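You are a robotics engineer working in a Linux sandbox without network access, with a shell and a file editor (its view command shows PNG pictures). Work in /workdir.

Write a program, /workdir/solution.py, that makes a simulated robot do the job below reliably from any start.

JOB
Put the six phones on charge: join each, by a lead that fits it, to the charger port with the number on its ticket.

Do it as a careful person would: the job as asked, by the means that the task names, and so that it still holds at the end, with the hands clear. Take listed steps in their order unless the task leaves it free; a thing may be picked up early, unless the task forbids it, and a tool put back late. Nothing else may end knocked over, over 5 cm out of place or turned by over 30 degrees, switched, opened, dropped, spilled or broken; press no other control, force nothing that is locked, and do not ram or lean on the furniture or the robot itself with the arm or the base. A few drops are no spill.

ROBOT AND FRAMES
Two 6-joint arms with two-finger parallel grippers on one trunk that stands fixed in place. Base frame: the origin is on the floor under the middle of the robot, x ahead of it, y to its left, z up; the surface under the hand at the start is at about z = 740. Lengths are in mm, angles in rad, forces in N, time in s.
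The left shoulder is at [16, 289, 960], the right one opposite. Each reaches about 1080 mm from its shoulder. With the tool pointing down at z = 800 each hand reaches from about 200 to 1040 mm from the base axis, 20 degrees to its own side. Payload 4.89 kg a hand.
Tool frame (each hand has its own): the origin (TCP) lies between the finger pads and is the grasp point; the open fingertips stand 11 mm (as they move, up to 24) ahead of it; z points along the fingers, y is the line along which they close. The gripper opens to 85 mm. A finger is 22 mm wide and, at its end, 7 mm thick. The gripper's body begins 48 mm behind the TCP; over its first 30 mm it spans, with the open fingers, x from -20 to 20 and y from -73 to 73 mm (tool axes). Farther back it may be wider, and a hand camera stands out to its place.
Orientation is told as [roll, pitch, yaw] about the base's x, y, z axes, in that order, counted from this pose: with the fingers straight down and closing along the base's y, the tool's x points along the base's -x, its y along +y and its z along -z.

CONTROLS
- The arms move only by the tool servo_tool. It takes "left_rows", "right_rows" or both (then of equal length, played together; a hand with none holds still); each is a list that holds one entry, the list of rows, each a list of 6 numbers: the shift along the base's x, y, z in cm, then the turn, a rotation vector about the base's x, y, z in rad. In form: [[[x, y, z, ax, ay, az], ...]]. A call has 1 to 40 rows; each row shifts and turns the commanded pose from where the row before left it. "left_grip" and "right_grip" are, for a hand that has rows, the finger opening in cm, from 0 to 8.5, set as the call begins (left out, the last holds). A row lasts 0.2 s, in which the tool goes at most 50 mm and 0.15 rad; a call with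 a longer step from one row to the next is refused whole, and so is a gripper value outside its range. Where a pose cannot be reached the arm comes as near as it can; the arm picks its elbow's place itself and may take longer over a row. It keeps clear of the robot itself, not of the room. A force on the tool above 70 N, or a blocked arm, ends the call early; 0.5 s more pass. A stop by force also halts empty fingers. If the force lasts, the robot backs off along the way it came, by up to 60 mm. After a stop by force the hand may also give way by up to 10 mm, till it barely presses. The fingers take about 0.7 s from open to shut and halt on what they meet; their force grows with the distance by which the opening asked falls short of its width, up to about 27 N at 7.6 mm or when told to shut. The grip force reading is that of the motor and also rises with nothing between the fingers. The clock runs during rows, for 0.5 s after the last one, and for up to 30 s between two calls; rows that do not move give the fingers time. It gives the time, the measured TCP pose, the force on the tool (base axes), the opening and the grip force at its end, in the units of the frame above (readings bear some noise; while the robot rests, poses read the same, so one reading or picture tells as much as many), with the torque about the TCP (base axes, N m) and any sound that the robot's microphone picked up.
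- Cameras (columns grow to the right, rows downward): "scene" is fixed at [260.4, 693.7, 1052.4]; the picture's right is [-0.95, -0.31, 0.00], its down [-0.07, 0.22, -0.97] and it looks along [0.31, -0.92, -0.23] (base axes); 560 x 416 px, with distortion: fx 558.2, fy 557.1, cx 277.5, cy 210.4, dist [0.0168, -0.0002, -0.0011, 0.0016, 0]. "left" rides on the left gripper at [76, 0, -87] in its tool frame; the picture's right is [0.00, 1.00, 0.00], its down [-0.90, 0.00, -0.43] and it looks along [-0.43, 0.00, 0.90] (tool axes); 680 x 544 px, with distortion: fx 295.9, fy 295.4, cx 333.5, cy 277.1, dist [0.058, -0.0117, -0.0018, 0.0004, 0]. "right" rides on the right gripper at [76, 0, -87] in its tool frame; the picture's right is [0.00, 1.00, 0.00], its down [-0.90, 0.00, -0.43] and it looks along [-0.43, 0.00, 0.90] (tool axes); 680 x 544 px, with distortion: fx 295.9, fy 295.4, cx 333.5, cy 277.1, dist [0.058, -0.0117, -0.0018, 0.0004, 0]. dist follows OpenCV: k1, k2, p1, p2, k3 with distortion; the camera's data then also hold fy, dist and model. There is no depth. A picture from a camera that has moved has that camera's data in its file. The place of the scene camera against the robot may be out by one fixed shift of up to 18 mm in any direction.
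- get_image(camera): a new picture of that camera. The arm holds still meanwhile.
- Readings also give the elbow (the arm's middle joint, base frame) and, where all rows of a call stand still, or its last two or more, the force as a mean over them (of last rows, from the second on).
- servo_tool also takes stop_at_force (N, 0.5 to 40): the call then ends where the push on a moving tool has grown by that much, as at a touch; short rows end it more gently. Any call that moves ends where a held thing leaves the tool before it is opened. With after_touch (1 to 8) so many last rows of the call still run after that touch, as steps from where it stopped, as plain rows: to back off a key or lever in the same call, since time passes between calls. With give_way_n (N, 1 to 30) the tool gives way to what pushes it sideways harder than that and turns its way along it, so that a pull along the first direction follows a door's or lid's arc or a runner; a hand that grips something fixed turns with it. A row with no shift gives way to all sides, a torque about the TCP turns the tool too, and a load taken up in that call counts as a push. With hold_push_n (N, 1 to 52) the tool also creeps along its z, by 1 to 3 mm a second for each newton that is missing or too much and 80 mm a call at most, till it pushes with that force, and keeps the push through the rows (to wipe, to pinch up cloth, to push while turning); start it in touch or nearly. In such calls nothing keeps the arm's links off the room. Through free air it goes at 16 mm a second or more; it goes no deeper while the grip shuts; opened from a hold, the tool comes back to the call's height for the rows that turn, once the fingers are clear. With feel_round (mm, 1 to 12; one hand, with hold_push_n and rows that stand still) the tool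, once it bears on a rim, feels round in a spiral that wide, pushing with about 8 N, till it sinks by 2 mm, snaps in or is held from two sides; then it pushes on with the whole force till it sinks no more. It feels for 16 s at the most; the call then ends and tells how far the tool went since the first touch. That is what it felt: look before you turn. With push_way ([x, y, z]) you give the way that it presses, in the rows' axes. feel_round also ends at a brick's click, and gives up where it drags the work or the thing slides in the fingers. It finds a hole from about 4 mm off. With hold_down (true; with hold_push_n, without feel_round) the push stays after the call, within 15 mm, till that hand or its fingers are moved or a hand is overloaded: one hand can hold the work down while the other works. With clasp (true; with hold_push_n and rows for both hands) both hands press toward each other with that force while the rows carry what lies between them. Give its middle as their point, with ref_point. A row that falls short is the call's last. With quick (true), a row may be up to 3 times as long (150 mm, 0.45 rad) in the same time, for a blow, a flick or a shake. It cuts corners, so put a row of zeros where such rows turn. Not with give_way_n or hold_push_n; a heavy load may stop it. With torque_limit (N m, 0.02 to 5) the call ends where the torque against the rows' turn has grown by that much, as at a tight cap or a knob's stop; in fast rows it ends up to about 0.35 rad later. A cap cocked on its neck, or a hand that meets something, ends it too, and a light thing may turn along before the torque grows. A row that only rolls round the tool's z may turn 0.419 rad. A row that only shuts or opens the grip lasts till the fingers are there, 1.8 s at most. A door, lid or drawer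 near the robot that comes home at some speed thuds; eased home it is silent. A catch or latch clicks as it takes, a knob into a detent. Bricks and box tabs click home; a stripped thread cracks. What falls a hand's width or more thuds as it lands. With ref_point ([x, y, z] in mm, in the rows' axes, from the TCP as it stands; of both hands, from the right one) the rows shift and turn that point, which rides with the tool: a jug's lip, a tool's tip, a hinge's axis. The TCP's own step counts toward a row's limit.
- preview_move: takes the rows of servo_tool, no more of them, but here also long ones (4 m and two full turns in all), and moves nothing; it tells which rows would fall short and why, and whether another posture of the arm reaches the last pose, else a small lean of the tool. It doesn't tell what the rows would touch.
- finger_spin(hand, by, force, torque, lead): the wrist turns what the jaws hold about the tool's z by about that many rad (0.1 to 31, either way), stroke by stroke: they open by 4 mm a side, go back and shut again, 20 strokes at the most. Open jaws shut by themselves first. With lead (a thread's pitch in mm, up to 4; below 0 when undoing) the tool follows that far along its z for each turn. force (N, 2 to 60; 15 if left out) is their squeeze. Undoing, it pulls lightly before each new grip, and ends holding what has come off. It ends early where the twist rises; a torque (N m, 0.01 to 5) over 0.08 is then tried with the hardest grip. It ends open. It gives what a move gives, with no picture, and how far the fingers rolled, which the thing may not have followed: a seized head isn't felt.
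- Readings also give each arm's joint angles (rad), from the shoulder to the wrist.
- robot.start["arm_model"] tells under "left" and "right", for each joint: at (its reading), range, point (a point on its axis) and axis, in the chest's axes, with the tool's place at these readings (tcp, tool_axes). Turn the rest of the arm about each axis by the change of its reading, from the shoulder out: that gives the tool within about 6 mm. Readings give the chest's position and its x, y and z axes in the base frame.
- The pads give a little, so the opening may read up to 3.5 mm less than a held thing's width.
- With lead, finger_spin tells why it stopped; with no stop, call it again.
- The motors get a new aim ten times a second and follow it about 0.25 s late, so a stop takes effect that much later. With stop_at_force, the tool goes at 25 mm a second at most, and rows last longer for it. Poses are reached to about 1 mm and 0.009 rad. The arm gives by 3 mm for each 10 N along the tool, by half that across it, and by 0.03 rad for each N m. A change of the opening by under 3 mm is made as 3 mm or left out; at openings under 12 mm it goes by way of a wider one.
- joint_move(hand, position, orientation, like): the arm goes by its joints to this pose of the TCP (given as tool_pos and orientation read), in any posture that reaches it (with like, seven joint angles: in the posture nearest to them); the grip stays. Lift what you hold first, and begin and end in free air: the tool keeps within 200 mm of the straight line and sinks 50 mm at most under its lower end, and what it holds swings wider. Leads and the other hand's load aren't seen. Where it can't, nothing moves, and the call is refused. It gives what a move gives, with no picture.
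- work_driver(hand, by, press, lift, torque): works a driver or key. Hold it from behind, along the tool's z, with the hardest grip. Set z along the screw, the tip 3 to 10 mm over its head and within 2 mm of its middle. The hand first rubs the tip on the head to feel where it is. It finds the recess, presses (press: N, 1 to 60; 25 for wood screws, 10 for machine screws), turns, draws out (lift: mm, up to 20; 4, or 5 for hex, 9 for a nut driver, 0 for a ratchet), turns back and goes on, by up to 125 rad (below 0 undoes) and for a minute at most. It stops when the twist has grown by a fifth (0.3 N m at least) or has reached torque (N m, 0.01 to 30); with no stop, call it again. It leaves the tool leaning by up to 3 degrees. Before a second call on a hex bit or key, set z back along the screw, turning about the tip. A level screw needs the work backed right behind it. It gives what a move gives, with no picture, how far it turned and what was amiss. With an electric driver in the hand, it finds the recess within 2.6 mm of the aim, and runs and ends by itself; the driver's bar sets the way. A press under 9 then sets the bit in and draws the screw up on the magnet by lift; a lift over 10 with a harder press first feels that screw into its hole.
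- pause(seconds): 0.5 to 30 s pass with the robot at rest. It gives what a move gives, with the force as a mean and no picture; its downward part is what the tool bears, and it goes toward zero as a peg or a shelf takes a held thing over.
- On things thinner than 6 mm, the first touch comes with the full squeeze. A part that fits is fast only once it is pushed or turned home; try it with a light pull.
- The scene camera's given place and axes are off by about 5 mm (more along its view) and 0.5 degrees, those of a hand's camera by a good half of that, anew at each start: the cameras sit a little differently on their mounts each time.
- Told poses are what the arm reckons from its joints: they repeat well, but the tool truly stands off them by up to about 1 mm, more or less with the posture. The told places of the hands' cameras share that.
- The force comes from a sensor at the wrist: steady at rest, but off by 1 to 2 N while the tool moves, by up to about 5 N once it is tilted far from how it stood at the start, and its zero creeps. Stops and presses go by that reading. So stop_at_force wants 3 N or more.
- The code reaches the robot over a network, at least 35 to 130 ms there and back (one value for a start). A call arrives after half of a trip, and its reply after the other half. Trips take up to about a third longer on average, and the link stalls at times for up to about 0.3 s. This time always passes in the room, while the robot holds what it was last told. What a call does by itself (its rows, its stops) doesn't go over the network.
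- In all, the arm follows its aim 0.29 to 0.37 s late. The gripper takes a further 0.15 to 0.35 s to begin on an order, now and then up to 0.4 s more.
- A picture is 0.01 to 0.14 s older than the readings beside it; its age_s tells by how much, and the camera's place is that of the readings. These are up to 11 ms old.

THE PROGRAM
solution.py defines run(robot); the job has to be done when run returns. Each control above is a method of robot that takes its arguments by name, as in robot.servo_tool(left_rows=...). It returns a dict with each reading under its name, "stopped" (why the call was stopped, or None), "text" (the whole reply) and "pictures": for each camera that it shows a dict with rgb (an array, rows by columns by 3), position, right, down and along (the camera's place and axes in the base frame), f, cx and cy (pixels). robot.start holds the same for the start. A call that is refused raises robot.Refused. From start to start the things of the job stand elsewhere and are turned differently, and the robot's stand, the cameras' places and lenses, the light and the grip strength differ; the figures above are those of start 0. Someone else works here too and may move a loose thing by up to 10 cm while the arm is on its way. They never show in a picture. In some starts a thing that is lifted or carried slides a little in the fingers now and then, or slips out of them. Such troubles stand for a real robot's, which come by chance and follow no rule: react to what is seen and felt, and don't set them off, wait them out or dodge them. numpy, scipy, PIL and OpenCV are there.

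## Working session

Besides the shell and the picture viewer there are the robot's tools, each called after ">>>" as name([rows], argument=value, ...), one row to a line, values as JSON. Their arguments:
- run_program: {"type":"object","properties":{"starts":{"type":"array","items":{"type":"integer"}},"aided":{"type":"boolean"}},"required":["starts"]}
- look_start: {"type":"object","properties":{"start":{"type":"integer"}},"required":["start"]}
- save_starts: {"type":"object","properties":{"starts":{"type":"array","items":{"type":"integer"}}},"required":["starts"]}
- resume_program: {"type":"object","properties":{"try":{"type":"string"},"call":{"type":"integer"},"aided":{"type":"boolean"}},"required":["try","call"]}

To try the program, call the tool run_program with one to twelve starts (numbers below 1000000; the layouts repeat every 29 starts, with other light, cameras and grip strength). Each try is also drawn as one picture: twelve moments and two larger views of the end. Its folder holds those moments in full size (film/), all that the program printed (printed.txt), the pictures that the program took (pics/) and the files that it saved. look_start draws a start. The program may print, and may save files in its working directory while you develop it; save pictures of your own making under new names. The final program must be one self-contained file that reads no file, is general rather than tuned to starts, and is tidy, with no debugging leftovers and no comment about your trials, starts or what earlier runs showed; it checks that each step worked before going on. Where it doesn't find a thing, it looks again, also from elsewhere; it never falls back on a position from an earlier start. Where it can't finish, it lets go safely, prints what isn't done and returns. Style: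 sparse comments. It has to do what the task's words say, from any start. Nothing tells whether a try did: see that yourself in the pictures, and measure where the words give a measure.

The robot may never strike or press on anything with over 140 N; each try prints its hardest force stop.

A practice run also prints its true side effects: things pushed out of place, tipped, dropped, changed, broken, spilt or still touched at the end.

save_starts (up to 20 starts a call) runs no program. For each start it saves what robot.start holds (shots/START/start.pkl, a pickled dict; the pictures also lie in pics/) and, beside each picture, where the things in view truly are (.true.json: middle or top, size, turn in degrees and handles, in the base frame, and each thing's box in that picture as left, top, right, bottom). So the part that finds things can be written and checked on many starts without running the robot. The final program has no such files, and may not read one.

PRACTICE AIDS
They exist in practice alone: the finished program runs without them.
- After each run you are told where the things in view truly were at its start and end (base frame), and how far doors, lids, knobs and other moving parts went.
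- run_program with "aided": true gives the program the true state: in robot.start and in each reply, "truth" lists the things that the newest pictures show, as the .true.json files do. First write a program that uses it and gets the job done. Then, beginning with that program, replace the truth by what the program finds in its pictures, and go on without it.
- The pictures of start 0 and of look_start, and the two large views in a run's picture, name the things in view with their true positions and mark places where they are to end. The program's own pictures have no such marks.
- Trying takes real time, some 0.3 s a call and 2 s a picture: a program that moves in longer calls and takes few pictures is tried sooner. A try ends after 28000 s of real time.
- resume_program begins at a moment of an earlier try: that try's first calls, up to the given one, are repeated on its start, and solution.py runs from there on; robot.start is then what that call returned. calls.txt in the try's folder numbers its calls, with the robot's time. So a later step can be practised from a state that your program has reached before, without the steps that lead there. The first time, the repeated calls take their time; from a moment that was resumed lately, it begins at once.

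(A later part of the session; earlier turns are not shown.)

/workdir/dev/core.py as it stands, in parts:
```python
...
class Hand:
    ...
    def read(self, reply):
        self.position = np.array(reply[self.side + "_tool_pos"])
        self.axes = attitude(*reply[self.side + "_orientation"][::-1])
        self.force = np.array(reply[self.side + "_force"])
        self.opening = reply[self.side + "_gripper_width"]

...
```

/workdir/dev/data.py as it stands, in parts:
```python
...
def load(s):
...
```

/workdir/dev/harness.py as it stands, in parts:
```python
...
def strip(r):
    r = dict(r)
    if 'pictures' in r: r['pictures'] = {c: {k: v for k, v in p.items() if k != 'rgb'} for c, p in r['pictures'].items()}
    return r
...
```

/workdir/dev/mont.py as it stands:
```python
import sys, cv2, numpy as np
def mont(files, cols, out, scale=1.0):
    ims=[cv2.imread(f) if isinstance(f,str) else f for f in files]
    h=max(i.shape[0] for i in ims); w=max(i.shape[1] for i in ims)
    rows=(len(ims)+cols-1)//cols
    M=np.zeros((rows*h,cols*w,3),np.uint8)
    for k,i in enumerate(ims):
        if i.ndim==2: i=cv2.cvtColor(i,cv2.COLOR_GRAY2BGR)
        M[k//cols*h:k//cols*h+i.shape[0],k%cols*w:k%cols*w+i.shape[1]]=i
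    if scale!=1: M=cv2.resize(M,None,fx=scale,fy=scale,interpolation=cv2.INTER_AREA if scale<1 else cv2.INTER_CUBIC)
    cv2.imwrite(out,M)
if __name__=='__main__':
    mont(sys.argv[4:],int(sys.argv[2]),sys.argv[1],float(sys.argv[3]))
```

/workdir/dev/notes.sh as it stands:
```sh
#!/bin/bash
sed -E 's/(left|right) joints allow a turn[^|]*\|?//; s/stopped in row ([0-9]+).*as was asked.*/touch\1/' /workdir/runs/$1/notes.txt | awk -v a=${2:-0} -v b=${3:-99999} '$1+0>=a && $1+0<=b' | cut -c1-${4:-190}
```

```bash
cd /workdir/dev; cat chart.py tracer.py harness.py seq.py
```

```text
from fixture import *
from collections import namedtuple
from functools import lru_cache
from itertools import combinations, permutations

Shape = namedtuple("Shape", "width height nose nose_width nose_height")
SHAPES = {"wide": Shape(16, 9, 9, 12.3, 4.5), "flat": Shape(12, 8, 7, 8.4, 2.6), "round": Shape(9, 9, 14, 3.4, 1)}
KINDS = {"white": ("flat", "wide"), "black": ("round", "wide")}
BODY, RELIEF = 25.0, 10.0
AXIS = TABLE + 4.5


def ahead(heading):
    return np.stack([np.cos(heading), np.sin(heading), 0 * heading], -1)


def wrap(angle):
    return (angle + np.pi) % (2 * np.pi) - np.pi


def planar(numbers):
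    return np.stack([numbers.real, numbers.imag], -1)


class Chart:
    """A plan of the table from pictures taken at one place: what is white, black or bare mat."""

    def __init__(self, views, x0, x1, y0, y1, cell):
        self.view, self.corner, self.cell = views[0], np.array([x0, y0]), cell
        self.grid = level_grid(x0, x1, y0, y1, AXIS, cell)
        self.seen = np.zeros(self.grid.shape[:2], bool)
        self.white, self.black = np.zeros((2,) + self.seen.shape, np.float32)
        for view in views:
            uv = view.project(self.grid)
            seen = (uv > 3).all(2) & (uv[..., 0] < view.rgb.shape[1] - 4) & (uv[..., 1] < view.finger_row)
            fresh = seen & ~self.seen
            for own, new in zip((self.white, self.black), self.unmix(view, seen)):
                own[fresh] = new[fresh]
            self.seen |= seen
        self.cover = self.white + self.black

    def unmix(self, view, seen):
        pixels = view.rgb[::3, ::3].reshape(-1, 3).astype(np.float32)
        pale = pixels[pixels.min(1) >= np.percentile(pixels.min(1), 98)].mean(0)
        balance = pale.mean() / pale
        pixels *= balance
        mat = np.median(pixels[pixels[:, 1] > 1.25 * pixels[:, 0] + 5], axis=0)
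        tint = mat - mat.mean()
        rgb = view.warp(view.rgb.astype(np.float32) * balance, self.grid)
        light = rgb.mean(2)
        green = rgb @ (tint * mat.mean() / (tint @ tint))
        hue = (blur(green, 1) - 2) / (blur(light, 1) + 1)
        bare = ((hue > 0.65) & seen).astype(np.float32) + 1e-9
        small = [cv2.resize(layer, None, fx=self.cell / 4, fy=self.cell / 4, interpolation=cv2.INTER_AREA)
                 for layer in (light * bare, green * bare, bare)]
        small = [cv2.resize(blur(layer, 2) + 0.02 * blur(layer, 10) + 1e-5 * layer.mean(), bare.shape[::-1])
                 for layer in small]
        mat_light, mat_green = small[0] / small[2] + 1, small[1] / small[2] + 1
        stray = np.linalg.norm(rgb - light[..., None] - green[..., None] * tint / mat.mean(), axis=2) / (light + 25)
        plain = np.clip((0.45 - stray) / 0.2, 0, 1)
        cover = np.clip((0.72 - np.clip(green / mat_green, 0, 1) * plain) / 0.5, 0, 1)
        cover *= np.clip((0.85 - hue * plain * mat_light / mat_green) / 0.25, 0, 1)
        bright = np.maximum(mat_light, 0.8 * np.median(mat_light))
        white = cover * np.clip((light / bright - 0.95) / 0.25, 0, 1)
        return white, cover - white

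    def at(self, layer, points):
        return sample(layer, ((np.asarray(points)[..., :2] - self.corner) / self.cell)[..., ::-1])

    def shown(self, places, heights):
        """Where the chart shows points at these places (complex) and heights."""
        below = complex(*self.view.origin[:2])
        return planar(below + (places - below) * ((self.view.origin[2] - AXIS) / (self.view.origin[2] - heights)))


class Plug:
    """A plug; its pose is x, y, heading, rise over the table and tilt, nose up."""

    def __init__(self, kind, colour, pose, score=1.0, socket=None):
        self.kind, self.colour, self.score, self.socket, self.shape = kind, colour, score, socket, SHAPES[kind]
        self.pose = np.r_[pose, 0.0, 0.0][:5]
        self.middle = np.r_[self.pose[:2], TABLE + self.shape.height / 2 + self.pose[3]]
        self.heading, self.tilt = float(wrap(self.pose[2])), self.pose[4]
        self.tail, self.tip = self.point(-BODY / 2 - RELIEF), self.point(BODY / 2 + self.shape.nose)

    def point(self, along):
        return self.middle + np.multiply.outer(along, np.cos(self.tilt) * ahead(self.heading) + np.sin(self.tilt) * UP)

    def settled(self):
        """This plug put flat or resting on one end, where the fit is near to that."""
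        tilt = self.tilt * (abs(self.tilt) > (0.05 if self.colour == "white" else 0.125))
        nose = -tilt * (BODY / 2 + self.shape.nose) - (self.shape.height - self.shape.nose_height) / 2
        resting = max(abs(tilt) * BODY / 2, nose)
        pose = self.pose if self.pose[3] > resting + 3.5 else [*self.pose[:3], resting, tilt]
        return Plug(self.kind, self.colour, pose, self.score)

    def clearance(self, outline):
        """How far the plug lies outside this polygon."""
        return -max(cv2.pointPolygonTest(outline, (x, y), True) for x, y, _ in self.point([-20, 0, 12]).tolist())


@lru_cache
def plug_edges(kind):
    """Rows of: place along and across, outward normal, half height, weight, is metal."""
    shape = SHAPES[kind]
    w, h, n, m, end = shape.width / 2, shape.height / 2 - 1, shape.nose_width / 2, shape.nose_height / 2, BODY / 2
    rows = [[a, w, 0, 1, 1.2 if kind == "round" else h, 1, 0] for a in np.linspace(2 - end, end - 2, 7)]
    rows += [[-end, b, -1, 0, h, (w - 3) / 2.5, 0] for b in np.linspace(4, max(4, w - 1), 2)]
    rows += [[end, (w + n) / 2, 1, 0, h, 1, 0], [end + shape.nose, n / 2, 1, 0, m, 1.5, 1]]
    rows += [[end + a * shape.nose, n, 0, 1, m, 0.7, 1] for a in (0.4, 0.75)]
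    rows += [[-end - a, b, 0, 1, 0.8, 0.8, 0] for a, b in ((4, 3), (8, 2.5), (13, 2))]
    return np.r_[rows, np.array(rows) * [1, -1, 1, -1, 1, 1, 1]]


def plug_score(chart, kind, colour, poses, margin):
    """How well plugs at these poses fit the chart, 1 at best."""
    edges, layer = plug_edges(kind), getattr(chart, colour)
    place, normal, (half, weight, metal) = edges[:, :2] @ [1, 1j], edges[:, 2:4] @ [1, 1j], edges[:, 4:].T
    x, y, heading, rise, tilt = poses.T[..., None]

    def shown(spots, above):
        places = x + 1j * y + np.exp(1j * heading) * (spots - (1 - np.cos(tilt)) * spots.real - np.sin(tilt) * above)
        return chart.shown(places, TABLE + SHAPES[kind].height / 2 + rise + np.sin(tilt) * spots.real + above)

    rims = np.array([place - normal * np.minimum(margin, np.abs(place.imag)), place + normal * margin])
    points = shown(rims[:, None, None], np.array([half, -half])[:, None])
    within, beyond = np.where(metal, chart.at(chart.cover, points), chart.at(layer, points)).min(1)
    core = chart.at(layer, shown(np.linspace(-9, 9, 5), 0)).mean(1)
    return (within - beyond) @ weight / weight.sum() + 0.5 * (core - 1)


def lattice(*values):
    return np.stack(np.meshgrid(*values, indexing="ij"), -1).reshape(-1, len(values))


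def fit_plug(charts, kind, colour, pose, flat=True):
    def score(poses, margin):
        return np.mean([plug_score(chart, kind, colour, poses, margin) for chart in charts], 0)

    around = lattice(*[[0, -1, 1]] * 3, *[[0] if flat else [0, -1, 1]] * 2) * [1, 1, 0.06, 1.5, 0.08]
    if not flat:
        lifts = lattice(np.arange(0, 26, 1.5), np.arange(-0.42, 0.43, 0.07))
        sight = charts[0].view.origin - [*pose[:2], AXIS]
        poses = pose + np.c_[np.outer(lifts[:, 0], sight[:2] / sight[2]), 0 * lifts[:, 0], lifts]
        pose = poses[score(poses, 2.0).argmax()]
    finest = max(1.2 * charts[0].cell, 0.8)
    for step, margin in ((1.6, 2.2), (0.8, 1.5), (0.4, finest), (0.15, finest)):
        for _ in range(5):
            scores = score(pose + step * around, margin)
            pose = (pose + step * around)[scores.argmax()]
            if scores.argmax() == 0:
                break
    return Plug(kind, colour, pose, scores.max())


def find_plugs(chart, allowed):
    """Likely plugs in the allowed cells of the chart; they may overlap."""
    found = []
    for colour, kinds in KINDS.items():
        mass = blur(getattr(chart, colour), 3 / chart.cell)
        seeds = (mass > 0.62) & (mass > cv2.dilate(mass, disc(int(5 / chart.cell) | 1)) - 0.03) & allowed
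        seeds = chart.grid[seeds][:, :2]
        seeds = seeds[np.unique(np.round(seeds / 3), axis=0, return_index=True)[1]]
        poses = np.c_[np.repeat(seeds, 24, 0), np.tile(lattice(np.arange(24) * np.pi / 12, [0], [0]), (len(seeds), 1))]
        scores = np.max([plug_score(chart, kind, colour, poses, 2.5) for kind in kinds], 0) if len(seeds) else [0]
        while np.max(scores) > 0.38:
            pose = poses[scores.argmax()]
            found += [fit_plug([chart], kind, colour, pose) for kind in kinds]
            scores[(np.hypot(*(poses - pose)[:, :2].T) < 7) & (np.abs(wrap(poses[:, 2] - pose[2])) < 0.7)] = 0
    return found


def overlap(plug, other):
    spine = np.linspace(-20, 14, 12)
    return np.linalg.norm(plug.point(spine[3:])[:, None] - other.point(spine), axis=2).min(1).mean() < 8.5


def distinct(plugs):
    """The best plug at each place, and one of the other kind where that fits nearly as well."""
    kept = []
    for plug in sorted(plugs, key=lambda plug: -plug.score):
        rivals = [other for other in kept if overlap(plug, other)]
        if all(rival.kind != plug.kind and rival.score < plug.score + 0.12 for rival in rivals):
            kept.append(plug)
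    return kept
from chart import *

CABLE = 330.0
STRIDE = 4.0


def merged(first, second, colour):
    """The cost of a cable of this colour passing each cell, from the first chart where it has seen the cell."""
    own, cover = (np.where(first.seen, getattr(first, name), getattr(second, name)) for name in (colour, "cover"))
    own = blur(own, 1.0)
    cost = 1 - np.maximum(own / max(0.5, np.percentile(own[own > 0.3], 30)) * 0.9, 0.6 * blur(cover, 1.0))
    return np.where(first.seen | second.seen, np.clip(cost, 0, 1), 0.6).astype(np.float32)


def trace(chart, cost, plug, goals):
    """Beam search along a plug's cable. Gives for each goal the cost of ending in it, and the path."""
    turns = np.arange(-4, 5) * 0.11
    place, heading, total = np.array([complex(*plug.tail[:2])]), np.array([plug.heading + np.pi]), np.zeros(1)
    history, arrivals = [(place, [0])], [(np.inf, 0, 0)] * len(goals)
    for step in range(1, int((CABLE + 45) / STRIDE)):
        parent = np.repeat(np.arange(len(place)), len(turns))
        heading = (heading[:, None] + turns).ravel()
        place = place[parent] + STRIDE * np.exp(1j * heading)
        total = (total[:, None] + 5 * turns ** 2).ravel() + 3 * chart.at(cost, planar(place)) ** 2
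        order = np.argsort(total)
        order = order[total[order] < total[order[0]] + 14]
        bins = np.rint(np.c_[planar(place) / 2, wrap(heading) / 0.2][order]) @ [1e6, 1e2, 1]
        keep = order[np.sort(np.unique(bins, return_index=True)[1])[:500]]
        place, heading, total = place[keep], heading[keep], total[keep]
        history.append((place, parent[keep]))
        for index, goal in enumerate(goals if step * STRIDE > CABLE - 70 else ()):
            miss = (complex(*goal.tail[:2]) - place) * np.exp(-1j * goal.heading)
            hanging = 6 * bool(plug.socket or goal.socket)
            excess = (step * STRIDE + miss.real - CABLE - hanging) / (6 + hanging)
            final = (total + (miss.imag / 2.5) ** 2 + (miss.real / 4) ** 2 + (wrap(heading - goal.heading) / 0.45) ** 2
                     + 4 * np.log1p(excess ** 2))
            arrivals[index] = min(arrivals[index], (final.min(), step, final.argmin()))

    def path(step, index):
        points = []
        for places, parents in history[step::-1]:
            points.append(places[index])
            index = parents[index]
        return planar(np.array(points[::-1]))

    return [arrival[0] for arrival in arrivals], [path(*arrival[1:]) for arrival in arrivals]


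def drape(first, second):
    """Roughly how a cable comes to lie between two plugs."""
    t = np.linspace(0, 1, 60)[:, None]
    for bulge in range(0, 300, 10):
        curve = (first.tail + (second.tail - first.tail) * t * t * (3 - 2 * t)
                 - 3 * bulge * t * (1 - t) * ((1 - t) * ahead(first.heading) + t * ahead(second.heading)))
        if np.linalg.norm(np.diff(curve, axis=0), axis=1).sum() > CABLE - 10:
            break
    return curve
"""Dev only: records every call and the job's decisions."""
import pickle, time, functools, traceback, os, sys
import numpy as np
import job, skills, core
np.set_printoptions(suppress=True, precision=1, linewidth=200)
STATE = {'n': 0}
def note(*a):
    with open('notes.txt', 'a') as f: print(STATE['n'], *a, file=f)
def strip(r):
    r = dict(r)
    if 'pictures' in r: r['pictures'] = {c: {k: v for k, v in p.items() if k != 'rgb'} for c, p in r['pictures'].items()}
    return r
class Rec:
    def __init__(s, robot):
        s.robot = robot; s.start = robot.start; s.Refused = robot.Refused
        s.dump(('start', {}, strip(robot.start)))
    def dump(s, x):
        with open('calls.pkl', 'ab') as f: pickle.dump((STATE['n'],) + x, f)
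    def __getattr__(s, n):
        def f(**k):
            r = getattr(s.robot, n)(**k); STATE['n'] += 1; s.dump((n, k, strip(r)))
            if r.get('truth'): STATE['truth'] = r['truth']
            if n == 'servo_tool':
                extra = [l for l in r['text'].split('\n') if not l.startswith(('left_', 'right_', 'time', 'chest'))]
                if r['stopped'] or 'heard' in r['text'] or 'feel_round' in k or k.get('stop_at_force', 0) > 10:
                    c = 'left' if 'left_rows' in k else 'right'
                    note('   .', c[0], np.array(r[c + '_tool_pos']), 'F', np.array(r[c + '_force']), 'w', r[c + '_gripper_width'], ' | '.join(extra)[:260])
            return r
        return f
def show(x):
    if isinstance(x, job.Plug): return f"<{x.colour[0]}.{x.kind} {x.middle[0]:.1f},{x.middle[1]:.1f} {np.degrees(x.heading):.0f}d{f' up{x.pose[3]:.1f} t{np.degrees(x.tilt):.0f}' if x.pose[3:].any() else ''} s{x.score:.2f}{' IN' if x.socket else ''}>"
    if isinstance(x, job.Socket): return f"[{x.kinds[0]} " + ' '.join(h.side[0] + str(p) for h, p in x.places.items()) + ']'
    if isinstance(x, job.Link): return f"link{x.number}"
    if isinstance(x, job.Lead): return f"lead{x.link.number if x.link else ''}({show(x.plugs[0])}{show(x.plugs[1])} m{x.margin:.0f})"
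    if isinstance(x, job.Hand): return x.side
    if isinstance(x, job.Grip): return f"grip({x.centre[:2]} {np.degrees(x.heading):.0f}d w{x.width} p{x.pitch})"
    if isinstance(x, (job.Job, job.Chart)): return ''
    if isinstance(x, (list, tuple)): return '(' + ' '.join(map(show, x)) + ')'
    if isinstance(x, float): return f'{x:.2f}'
    if isinstance(x, np.ndarray) and x.ndim == 2: return ''
    return str(x)
def spy(owner, name, before=False, after=None):
    f = getattr(owner, name)
    @functools.wraps(f)
    def g(*a, **k):
        if before: note(name, '<-', *map(show, a))
        try: r = f(*a, **k)
        except job.Unable as e: note(name, 'UNABLE', e); raise
        if after: after(r, *a)
        else: note(name, '->', show(r))
        return r
    setattr(owner, name, g)
def surveyed(r, j, *a):
    used = [p for l in j.leads for p in l.plugs]
    note('survey', len(j.plugs), 'plugs', 'cpu', round(time.process_time()), 'order', *[f'{l.link.number}:m{l.margin:.0f}' for l in r])
    for lead in r: note('     ', show(lead.link), show(lead))
    if [p for p in j.plugs if p not in used]: note('      spare', show([p for p in j.plugs if p not in used]))
    keep = {k: v for k, v in j.__dict__.items() if k not in ('charts', 'robot')}
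    robots = [h.robot for h in j.hands]
    for h in j.hands: h.robot = None
    pickle.dump(keep, open(f"state_{STATE['n']}.pkl", 'wb'))
    for h, rb in zip(j.hands, robots): h.robot = rb
def truth_near(p):
    T = [t for t in STATE.get('truth', []) if 'plug' in t['name']]
    if not T: return ''
    t = min(T, key=lambda t: np.linalg.norm(t['centre'] - p)); return f"TRUE {t['name'][:5]} {t['centre']} {t.get('yaw', 0) + 90:.0f}d t{90 - t.get('tilt', 0)}"
def install():
    spy(job.Job, 'plan', after=surveyed); spy(job.Job, 'clear_away', before=True, after=lambda *a: None)
    spy(job.Job, 'plug_in', before=True, after=lambda *a: None)
    spy(job.Job, 'measure', after=lambda r, j, h, s: s and note('measure ->', show(r))); spy(job.Job, 'centre_on_cable', after=lambda r, j, h, g, c: note('centre', show(g), '->', show(r))); spy(job.Job, 'shift', after=lambda r, j, lead, end, *a: note('shift ->', show(lead.plugs[end])))
    spy(job.Job, 'close_look', after=lambda r, j, lead, end: note('close', show(lead.plugs[end]), truth_near(lead.plugs[end].middle)))
    spy(job.Job, 'press', after=lambda r, j, s: note('press', show(s), s.colour, r))
    spy(job, 'take', after=lambda r, h, g: note('take', h.side, show(g), '-> table', round(r, 2), 'width', h.opening))
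    spy(job, 'insert')
    plain = skills.push
    def push(hand, *a):
        if hand.opening < 18 and STATE.get('shot') != STATE.get('takes'): STATE['shot'] = STATE.get('takes'); hand.look()
        return plain(hand, *a)
    skills.push = push
    taking = job.take
    def take(*a): STATE['takes'] = STATE.get('takes', 0) + 1; return taking(*a)
    job.take = take
def run(robot):
    install(); t0 = time.time()
    try: job.run(Rec(robot))
    except Exception: note(traceback.format_exc()); print(traceback.format_exc()[-400:])
    print('calls', STATE['n'], 'real', round(time.time() - t0), 'cpu', round(time.process_time()))
"""plan views of the surveys of a run: python seq.py run [n...]"""
import sys,pickle,glob,os,re; sys.path.insert(0,'/workdir/dev')
import numpy as np, cv2
from job import *
from mont import mont
def calls(run):
    out=[]
    with open(f'/workdir/runs/{run}/calls.pkl','rb') as f:
        try:
            while 1: out.append(pickle.load(f))
        except EOFError: pass
    return out
class Run:
    def __init__(s,run):
        s.dir=f'/workdir/runs/{run}'; s.calls={c[0]:c for c in calls(run)}; s.first=min(s.calls)
        s.states=sorted(int(re.findall(r'state_(\d+)',f)[0]) for f in glob.glob(s.dir+'/state_*'))
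        shots=[n for n,c in s.calls.items() if c[1]=='get_image']; files=sorted((f for f in glob.glob(s.dir+'/pics/*.png') if not os.path.basename(f).startswith('000')),key=lambda f:int(os.path.basename(f).split('_')[0]))
        s.files=dict(zip(shots[::-1],files[::-1]))
        s.st=s.state(s.states[0]); s.face,s.yc=s.st['face'],s.st['middle']; s.H={h.side:h for h in s.st['hands']}
    def state(s,n): return pickle.load(open(f'{s.dir}/state_{n}.pkl','rb'))
    def view(s,n):
        _,name,k,r=s.calls[n]; c=k['camera']; p=dict(r['pictures'][c]); h=s.H[c]
        p['rgb']=cv2.imread(s.files[n])[...,::-1].copy()
        m=n
        while s.calls[m][1]=='get_image': m-=1
        h.read(s.calls[m][3]); v=View(p,h.fix); v.finger_row=v.project(h.position+h.axes@[11,0,27-h.opening/6.5])[1]-4; v.side=c; v.truth=r.get('truth')
        return v
    def survey(s,n): return {'left':[s.view(n-1),s.view(n-4)],'right':[s.view(n),s.view(n-3)]}
    def plan(s,n,y0=-420,y1=420,cell=1.0,x0=-300):
        g=level_grid(s.face+x0,s.face+40,s.yc+y0,s.yc+y1,744.5,cell); im=np.zeros(g.shape,np.uint8); V=s.survey(n)
        for side,sg in (('left',1),('right',-1)):
            for v in V[side][::-1]:
                uv=v.project(g); ok=(uv>3).all(2)&(uv[...,0]<676)&(uv[...,1]<v.finger_row)&(sg*(g[...,1]-s.yc)>=0)
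                im[ok]=v.warp(v.rgb,g)[ok]
        im=np.ascontiguousarray(im[::-1,::-1]); im=np.clip(im*(110/np.median(im[...,1])),0,255).astype(np.uint8)
        cv2.putText(im,f'{n}',(6,im.shape[0]-8),0,.8,(255,255,0),2); return im
def save(ims,cols,scale=1.0,name='m1'):
    mont([np.ascontiguousarray(i[...,::-1]) if i.ndim==3 else i for i in ims],cols,f'/workdir/out/{name}.png',scale)
if __name__=='__main__':
    R=Run(sys.argv[1]); y0,y1=int(sys.argv[2]),int(sys.argv[3]); ns=[int(a) for a in sys.argv[4:]] or R.states
    save([R.plan(n,y0,y1) for n in ns],max(1,1700//(y1-y0)))
```

```bash
cd /workdir/dev; cat > build.py <<'EOF'
"""Join the dev modules into one self-contained solution.py."""
import re
HEAD = '''"""Put six phones on charge: read the tickets, trace the leads and plug both ends of each one in."""
from collections import namedtuple
from functools import lru_cache
from itertools import combinations, permutations

import cv2
import numpy as np
from scipy import ndimage, optimize
from scipy.spatial.transform import Rotation
'''
consts, bodies = [], []
for name in ("core", "fixture", "chart", "tracer", "skills", "job"):
    text = open(f"/workdir/dev/{name}.py").read()
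    text = "\n".join(l for l in text.split("\n") if not re.match(r"(from \S+ )?import ", l))
    at = re.search(r"^(class|def|@)", text, re.M).start()
    consts.append(text[:at].strip("\n"))
    bodies.append(text[at:].strip("\n"))
out = HEAD + "\n" + "\n".join(consts) + "\n\n\n" + "\n\n\n".join(bodies) + "\n"
open("/workdir/solution.py", "w").write(out)
print(len(out.split("\n")), "lines; long:", [i + 1 for i, l in enumerate(out.split("\n")) if len(l) > 120])
EOF
cat stub.py; ./notes.sh 023_start13 140 330 230
```

```text
import sys
sys.path.insert(0,'/workdir/dev')
from harness import run
147 survey 8 plugs cpu 28 order 3:m40 4:m40 2:m40 5:m40
147       link3 lead3(<w.flat 663.6,-158.2 -23d s0.95><w.wide 723.3,-57.3 2d s0.72> m40)
147       link4 lead4(<b.round 748.4,128.0 1d s0.78><b.wide 748.5,75.8 -0d s0.70> m40)
147       link2 lead2(<w.flat 746.8,246.4 -23d s0.86><w.wide 725.1,199.3 -24d s0.84> m40)
147       link5 lead5(<w.flat 659.7,-436.2 2d s0.97><w.wide 657.0,-384.5 2d s0.95> m40)
147 plug_in <-  lead3(<w.flat 663.6,-158.2 -23d s0.95><w.wide 723.3,-57.3 2d s0.72> m40) 1
153 close <w.wide 722.5,-56.6 -3d up2.5 t-12 s0.72> TRUE wide  [722.0, -56.0, 748.0] -2d t12
155 centre_on_cable UNABLE the cable does not lie free
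155 shift UNABLE the cable does not lie free
155 plug_in UNABLE the cable does not lie free
163 survey 8 plugs cpu 35 order 3:m40 4:m40 2:m40 5:m40
163       link3 lead3(<w.flat 663.8,-158.5 -25d s0.86><w.wide 724.1,-57.5 4d s0.72> m40)
163       link4 lead4(<b.round 748.2,128.2 1d s0.77><b.wide 748.9,76.0 -1d s0.71> m40)
163       link2 lead2(<w.flat 746.7,247.0 -23d s0.86><w.wide 724.5,199.9 -24d s0.85> m40)
163       link5 lead5(<w.flat 660.4,-436.2 4d s0.87><w.wide 657.6,-384.6 3d s0.84> m40)
163 plug_in <-  lead3(<w.flat 663.8,-158.5 -25d s0.86><w.wide 724.1,-57.5 4d s0.72> m40) 1
169 close <w.wide 722.7,-56.4 -3d up2.4 t-11 s0.73> TRUE wide  [722.0, -56.0, 748.0] -2d t12
171 centre_on_cable UNABLE the cable does not lie free
171 shift UNABLE the cable does not lie free
171 plug_in UNABLE the cable does not lie free
179 survey 8 plugs cpu 41 order 3:m40 4:m40 2:m40 5:m40
179       link3 lead3(<w.flat 664.0,-158.7 -24d s0.92><w.wide 722.9,-57.2 1d s0.72> m40)
179       link4 lead4(<b.round 748.6,128.2 1d s0.76><b.wide 748.9,76.0 -1d s0.77> m40)
179       link2 lead2(<w.flat 746.5,246.9 -24d s0.87><w.wide 725.1,199.6 -24d s0.89> m40)
179       link5 lead5(<w.flat 660.0,-436.7 2d s0.93><w.wide 658.0,-384.9 3d s0.92> m40)
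179 plug_in <-  lead3(<w.flat 664.0,-158.7 -24d s0.92><w.wide 722.9,-57.2 1d s0.72> m40) 0
185 close <w.flat 664.5,-158.3 -24d s0.80> TRUE small [662.0, -159.0, 744.0] -24d t0
188    . r [ 656.8 -155.7  766.6] F [ 0.4 -0.6 -0.9] w 19.9  touch10
190 take right grip([ 664.5 -158.3] -24d w12 p-0.35) -> table 740.47 width 12.5
196    . r [ 758.3 -267.6  796. ] F [-19.4  -3.2   2.9] w 12.5  heard: snap
197 insert -> True
205 survey 9 plugs cpu 45 order 3:m40 4:m40 2:m40 5:m40
205       link3 lead3(<w.flat 783.9,-264.3 0d s1.00 IN><w.wide 732.8,-58.8 27d s0.52> m40)
205       link4 lead4(<b.round 748.0,128.0 1d s0.80><b.wide 748.0,76.0 -0d s0.72> m40)
205       link2 lead2(<w.flat 746.7,246.3 -24d s0.87><w.wide 724.8,199.2 -24d s0.87> m40)
205       link5 lead5(<w.flat 659.8,-436.8 2d s0.96><w.wide 657.9,-384.9 2d s0.93> m40)
205       spare (<w.flat 728.4,-58.4 36d s0.41>)
205 plug_in <-  lead3(<w.flat 783.9,-264.3 0d s1.00 IN><w.wide 732.8,-58.8 27d s0.52> m40) 1
211 close <w.wide 731.6,-57.1 22d up2.7 t-12 s0.60> TRUE wide  [731.0, -57.0, 749.0] 24d t13
213 centre grip([ 621.3 -119.8] 60d w5 p0) -> grip([ 621.7 -120. ] 60d w5 p0)
217    . l [ 622.3 -119.8  764.3] F [-0.3 -0.3  0.4] w 12.9  touch9
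219 take left grip([ 621.7 -120. ] 60d w5 p0) -> table 740.5 width 3.1
224 shift -> <w.wide 707.6,-113.1 22d s1.00>
230 survey 9 plugs cpu 49 order 3:m40 4:m40 2:m40 5:m40
230       link3 lead3(<w.flat 786.8,-266.9 0d s1.00 IN><w.wide 685.7,-80.7 39d s0.41> m40)
230       link4 lead4(<b.round 747.6,127.8 0d s0.78><b.wide 748.1,76.1 -0d s0.72> m40)
230       link2 lead2(<w.flat 746.6,246.6 -24d s0.87><w.wide 724.7,199.5 -24d s0.90> m40)
230       link5 lead5(<w.flat 660.2,-436.4 3d s0.92><w.wide 657.7,-384.6 3d s0.89> m40)
230       spare (<w.flat 682.3,-80.6 -136d s0.45>)
230 plug_in <-  lead3(<w.flat 786.8,-266.9 0d s1.00 IN><w.wide 685.7,-80.7 39d s0.41> m40) 1
236 close_look UNABLE the plug is not where it was
236 plug_in UNABLE the plug is not where it was
244 survey 8 plugs cpu 52 order 3:m40 4:m40 2:m40 5:m40
244       link3 lead3(<w.flat 783.6,-260.4 0d s1.00 IN><w.wide 680.9,-81.5 34d s0.47> m40)
244       link4 lead4(<b.round 748.5,128.1 1d s0.78><b.wide 748.1,75.7 -1d s0.77> m40)
244       link2 lead2(<w.flat 746.3,246.6 -24d s0.87><w.wide 725.0,199.5 -25d s0.92> m40)
244       link5 lead5(<w.flat 659.8,-437.0 2d s0.95><w.wide 657.9,-384.9 2d s0.91> m40)
244 plug_in <-  lead3(<w.flat 783.6,-260.4 0d s1.00 IN><w.wide 680.9,-81.5 34d s0.47> m40) 1
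250 close_look UNABLE the plug is not where it was
250 plug_in UNABLE the plug is not where it was
258 survey 8 plugs cpu 55 order 3:m40 4:m40 2:m40 5:m40
258       link3 lead3(<w.flat 781.5,-267.5 0d s1.00 IN><w.wide 681.6,-81.5 35d s0.47> m40)
258       link4 lead4(<b.round 749.2,128.1 0d s0.81><b.wide 749.2,76.2 0d s0.76> m40)
258       link2 lead2(<w.flat 747.0,246.4 -24d s0.88><w.wide 725.8,199.1 -24d s0.88> m40)
258       link5 lead5(<w.flat 660.0,-436.6 3d s0.94><w.wide 657.6,-384.7 3d s0.94> m40)
258 plug_in <-  lead3(<w.flat 781.5,-267.5 0d s1.00 IN><w.wide 681.6,-81.5 35d s0.47> m40) 1
264 close_look UNABLE the plug is not where it was
264 plug_in UNABLE the plug is not where it was
272 survey 9 plugs cpu 59 order 4:m40 2:m40 5:m40 3:m40
272       link4 lead4(<b.round 748.3,128.1 1d s0.77><b.wide 748.0,75.8 -1d s0.73> m40)
272       link2 lead2(<w.flat 746.4,246.4 -23d s0.85><w.wide 724.6,199.3 -25d s0.86> m40)
272       link5 lead5(<w.flat 659.7,-436.2 3d s0.86><w.wide 657.5,-384.5 3d s0.83> m40)
272       link3 lead3(<w.flat 787.8,-263.6 0d s1.00 IN><w.wide 682.4,-81.9 34d s0.47> m40)
272       spare (<w.flat 681.7,-80.3 44d s0.40>)
272 plug_in <-  lead4(<b.round 748.3,128.1 1d s0.77><b.wide 748.0,75.8 -1d s0.73> m40) 0
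278 close <b.round 748.5,127.8 0d s0.55> TRUE round [751.0, 128.0, 744.0] 0d t0
281    . l [741.1 128.  766.6] F [-0.7  0.   0.7] w 17.2  touch10
283 take left grip([748.5 127.8] 0d w9 p-0.35) -> table 740.47 width 9.0
289    . l [757.  109.4 795.6] F [-18.8   1.9   2.7] w 9.0  heard: snap
290 insert -> True
298 survey 8 plugs cpu 62 order 4:m40 2:m40 5:m40 3:m40
298       link4 lead4(<b.round 783.7,115.2 0d s1.00 IN><b.wide 749.4,76.1 2d s0.72> m40)
298       link2 lead2(<w.flat 746.8,247.0 -24d s0.90><w.wide 725.1,199.5 -25d s0.86> m40)
298       link5 lead5(<w.flat 659.9,-436.4 2d s0.98><w.wide 656.9,-384.5 2d s0.93> m40)
298       link3 lead3(<w.flat 783.9,-264.4 0d s1.00 IN><w.wide 683.8,-80.7 40d s0.47> m40)
298 plug_in <-  lead4(<b.round 783.7,115.2 0d s1.00 IN><b.wide 749.4,76.1 2d s0.72> m40) 1
304 close <b.wide 749.1,75.7 1d s0.66> TRUE wide  [749.0, 76.0, 744.0] 2d t0
307    . l [741.8  74.5 766.5] F [-0.4  0.6  1.3] w 24.2  touch9
309 take left grip([749.1  75.7] 1d w16 p-0.35) -> table 740.37 width 16.0
315    . l [ 757.1 -135.6  794.9] F [-2.9  1.8  2.3] w 16.0  heard: snap | touch17
315 insert -> True
323 survey 6 plugs cpu 65 order 5:m40 3:m40 2:m40
323       link5 lead5(<w.flat 659.9,-436.6 2d s0.94><w.wide 657.9,-384.7 3d s0.93> m40)
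323       link3 lead3(<w.flat 783.9,-264.3 0d s1.00 IN><w.wide 688.0,-77.9 39d s0.56> m40)
323       link2 lead2(<w.flat 746.8,247.1 -23d s0.88><w.wide 725.0,199.6 -25d s0.87> m40)
323 plug_in <-  lead5(<w.flat 659.9,-436.6 2d s0.94><w.wide 657.9,-384.7 3d s0.93> m40) 0
329 close <w.flat 660.3,-436.8 2d s0.63> TRUE round [768.0, -350.0, 772.0] 0d t0
```

```bash
cd /workdir/dev; python seq.py 023_start13 -400 100 147 179 205 230 258 298
```

```text
(no output)
```

View /workdir/out/m1.png

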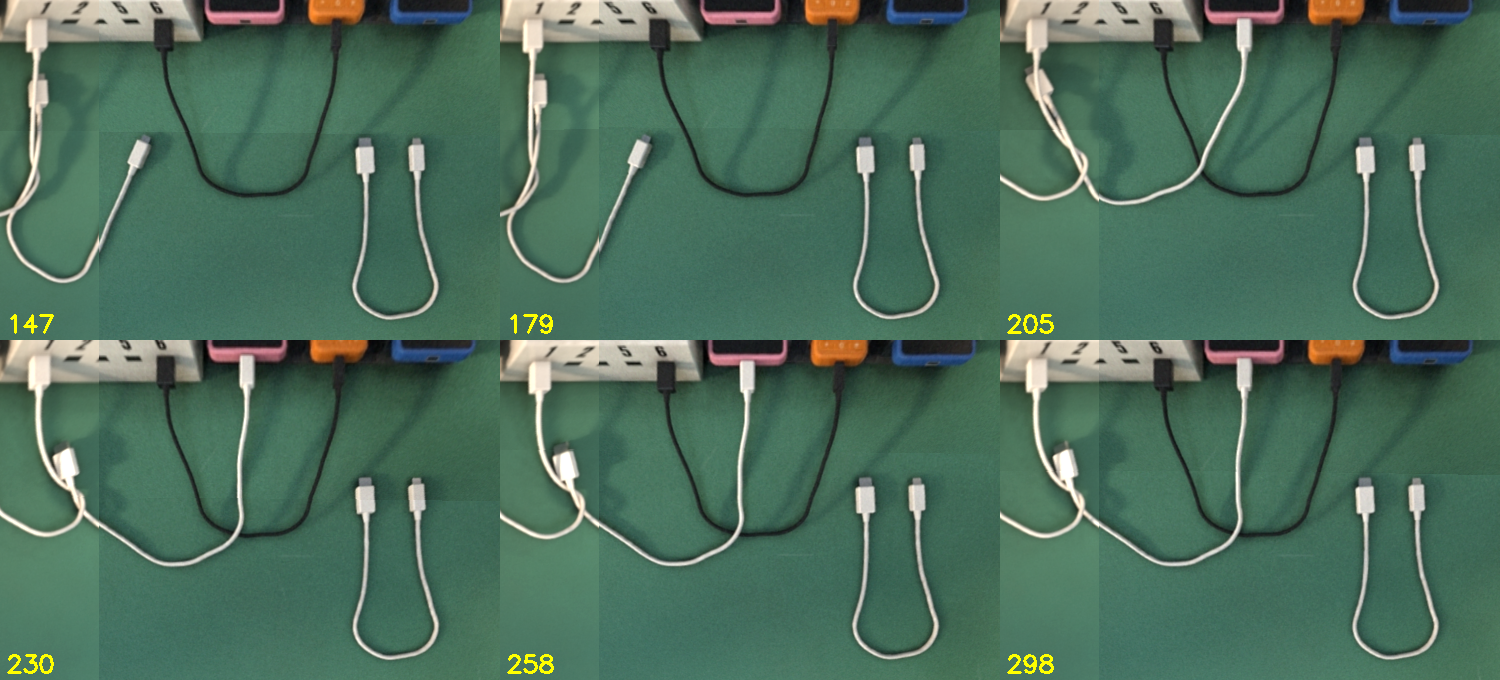

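```bash
cd /workdir/dev; python seq.py 023_start13 -250 250 44 70 96 121 147; ./notes.sh 023_start13 40 147 200 | grep -v '   \. ' | cut -c1-170 | grep -v 'link[245] '
```

```text
44 survey 12 plugs cpu 12 order 1:m30 6:m40 3:m30 4:m40 2:m40 5:m40
44       link1 lead1(<w.flat 680.6,-8.8 17d s0.66><w.wide 696.3,-58.2 16d s0.68> m30)
44       link6 lead6(<b.round 702.6,-302.4 23d s0.73><b.wide 682.6,-254.8 24d s0.69> m40)
44       link3 lead3(<w.flat 661.9,-161.4 -3d s0.82><w.wide 663.1,-109.5 -5d s0.79> m30)
44 plug_in <-  lead1(<w.flat 680.6,-8.8 17d s0.66><w.wide 696.3,-58.2 16d s0.68> m30) 0
50 close <w.flat 682.1,-8.8 18d s0.73> TRUE small [681.0, -9.0, 744.0] 17d t0
55 take left grip([682.1  -8.8] 18d w12 p-0.35) -> table 740.37 width 12.9
62 insert -> True
70 survey 12 plugs cpu 15 order 1:m32 6:m40 3:m32 4:m40 2:m40 5:m40
70       link1 lead1(<w.flat 783.5,24.1 0d s1.00 IN><w.wide 697.9,-60.0 19d s0.87> m32)
70       link6 lead6(<b.round 702.4,-302.8 23d s0.90><b.wide 682.7,-254.5 23d s0.82> m40)
70       link3 lead3(<w.flat 661.7,-161.0 -3d s0.97><w.wide 660.4,-101.6 -25d s0.77> m32)
70 plug_in <-  lead1(<w.flat 783.5,24.1 0d s1.00 IN><w.wide 697.9,-60.0 19d s0.87> m32) 1
76 close <w.wide 699.2,-59.9 21d s0.81> TRUE wide  [699.0, -60.0, 744.0] 22d t0
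81 take left grip([699.2 -59.9] 21d w16 p-0.35) -> table 740.07 width 16.0
88 insert -> True
96 survey 10 plugs cpu 20 order 6:m40 3:m40 4:m40 2:m40 5:m40
96       link6 lead6(<b.round 702.7,-302.6 23d s0.87><b.wide 682.6,-254.7 22d s0.84> m40)
96       link3 lead3(<w.flat 663.7,-158.2 -24d s0.95><w.wide 723.5,-57.3 2d s0.58> m40)
96 plug_in <-  lead6(<b.round 702.7,-302.6 23d s0.87><b.wide 682.6,-254.7 22d s0.84> m40) 0
102 close <b.round 702.1,-303.0 23d s0.59> TRUE round [705.0, -301.0, 744.0] 24d t0
107 take right grip([ 702.1 -303. ] 23d w9 p-0.35) -> table 740.57 width 9.4
113 insert -> True
121 survey 10 plugs cpu 24 order 6:m40 3:m40 4:m40 2:m40 5:m40
121       link6 lead6(<b.round 783.7,-355.5 0d s1.00 IN><b.wide 684.9,-254.5 32d s0.84> m40)
121       link3 lead3(<w.flat 664.0,-158.7 -24d s0.96><w.wide 723.5,-57.5 1d s0.71> m40)
121 plug_in <-  lead6(<b.round 783.7,-355.5 0d s1.00 IN><b.wide 684.9,-254.5 32d s0.84> m40) 1
127 close <b.wide 684.3,-254.8 33d s0.72> TRUE wide  [684.0, -254.0, 744.0] 33d t0
132 take right grip([ 684.3 -254.8] 33d w16 p-0.35) -> table 740.37 width 16.0
139 insert -> True
147 survey 8 plugs cpu 28 order 3:m40 4:m40 2:m40 5:m40
147       link3 lead3(<w.flat 663.6,-158.2 -23d s0.95><w.wide 723.3,-57.3 2d s0.72> m40)
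147 plug_in <-  lead3(<w.flat 663.6,-158.2 -23d s0.95><w.wide 723.3,-57.3 2d s0.72> m40) 1
```

View /workdir/out/m1.png

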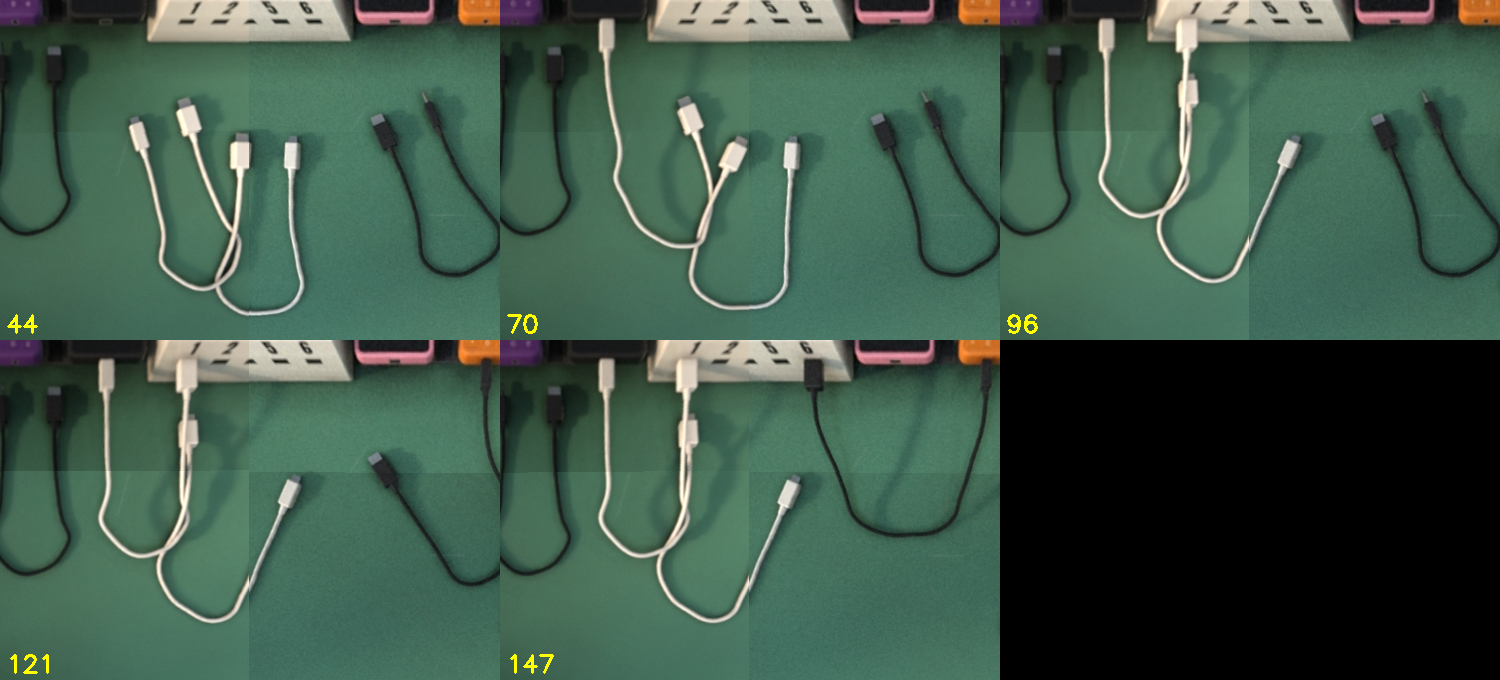

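```bash
cd /workdir/dev; cat > t12.py <<'EOF'
from seq import *
def crossings(a,b):
    A=a[:,0]+1j*a[:,1]; B=b[:,0]+1j*b[:,1]; out=[]
    for i in range(len(A)-1):
        for j in range(len(B)-1):
            d1,d2,r=A[i+1]-A[i],B[j+1]-B[j],B[j]-A[i]; den=(d1.conjugate()*d2).imag
            if abs(den)<1e-9: continue
            t,u=(r.conjugate()*d2).imag/den,(r.conjugate()*d1).imag/den
            if 0<=t<1 and 0<=u<1: out.append((i*4,j*4))
    return out
seen=set()
for d in sorted(glob.glob('/workdir/runs/0[12][039]_start*'),reverse=True):
    if os.path.basename(d)[:3] not in('019','020','023'): continue
    n=int(d.split('start')[1])
    if n%29 in seen: continue
    seen.add(n%29)
    fs=sorted(glob.glob(d+'/state_*'),key=lambda f:int(re.findall(r'state_(\d+)',f)[0])); st=pickle.load(open(fs[0],'rb'))
    s=''
    for a,b in combinations(st['leads'],2):
        c=crossings(a.path,b.path)
        if c: s+=f" {a.link.number}x{b.link.number}{c}"
    print(n%29,os.path.basename(d),len(fs),s)
EOF
python t12.py | sort -n
```

```text
0 019_start0 14  1x3[(92, 220), (272, 296)] 1x6[(204, 172), (244, 216)] 3x6[(56, 172)]
1 023_start1 17  1x3[(248, 168), (316, 244)] 5x6[(296, 176)]
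2 023_start2 17 
3 019_start3 20 
4 023_start4 17  3x1[(168, 220), (220, 268)]
5 023_start5 14  2x4[(276, 180)] 3x6[(168, 316)]
6 023_start6 16  1x4[(60, 236), (112, 176)]
7 019_start7 17 
8 023_start8 15  3x1[(184, 196), (232, 240)]
9 019_start9 14  3x6[(44, 268), (172, 152)]
10 023_start10 13  1x3[(128, 248)]
11 019_start11 18  3x6[(56, 236), (100, 192)]
12 019_start12 18 
13 023_start13 50  3x1[(216, 172), (268, 228)]
14 019_start14 17 
15 019_start15 14 
16 019_start16 16 
17 020_start17 17  3x1[(192, 208), (224, 240)]
18 020_start18 16 
19 020_start19 22  3x1[(200, 188), (248, 236)]
20 020_start20 18 
21 023_start50 16  5x6[(188, 184), (280, 72)]
22 020_start22 16  2x4[(248, 200), (328, 68)]
23 020_start23 16  1x4[(204, 248)]
24 020_start24 12 
25 023_start54 55  1x4[(84, 300), (180, 228)]
26 020_start26 16  3x6[(24, 240), (80, 164)] 2x4[(288, 196)]
27 020_start27 12 
28 020_start28 17  1x4[(24, 288), (104, 76)]
```

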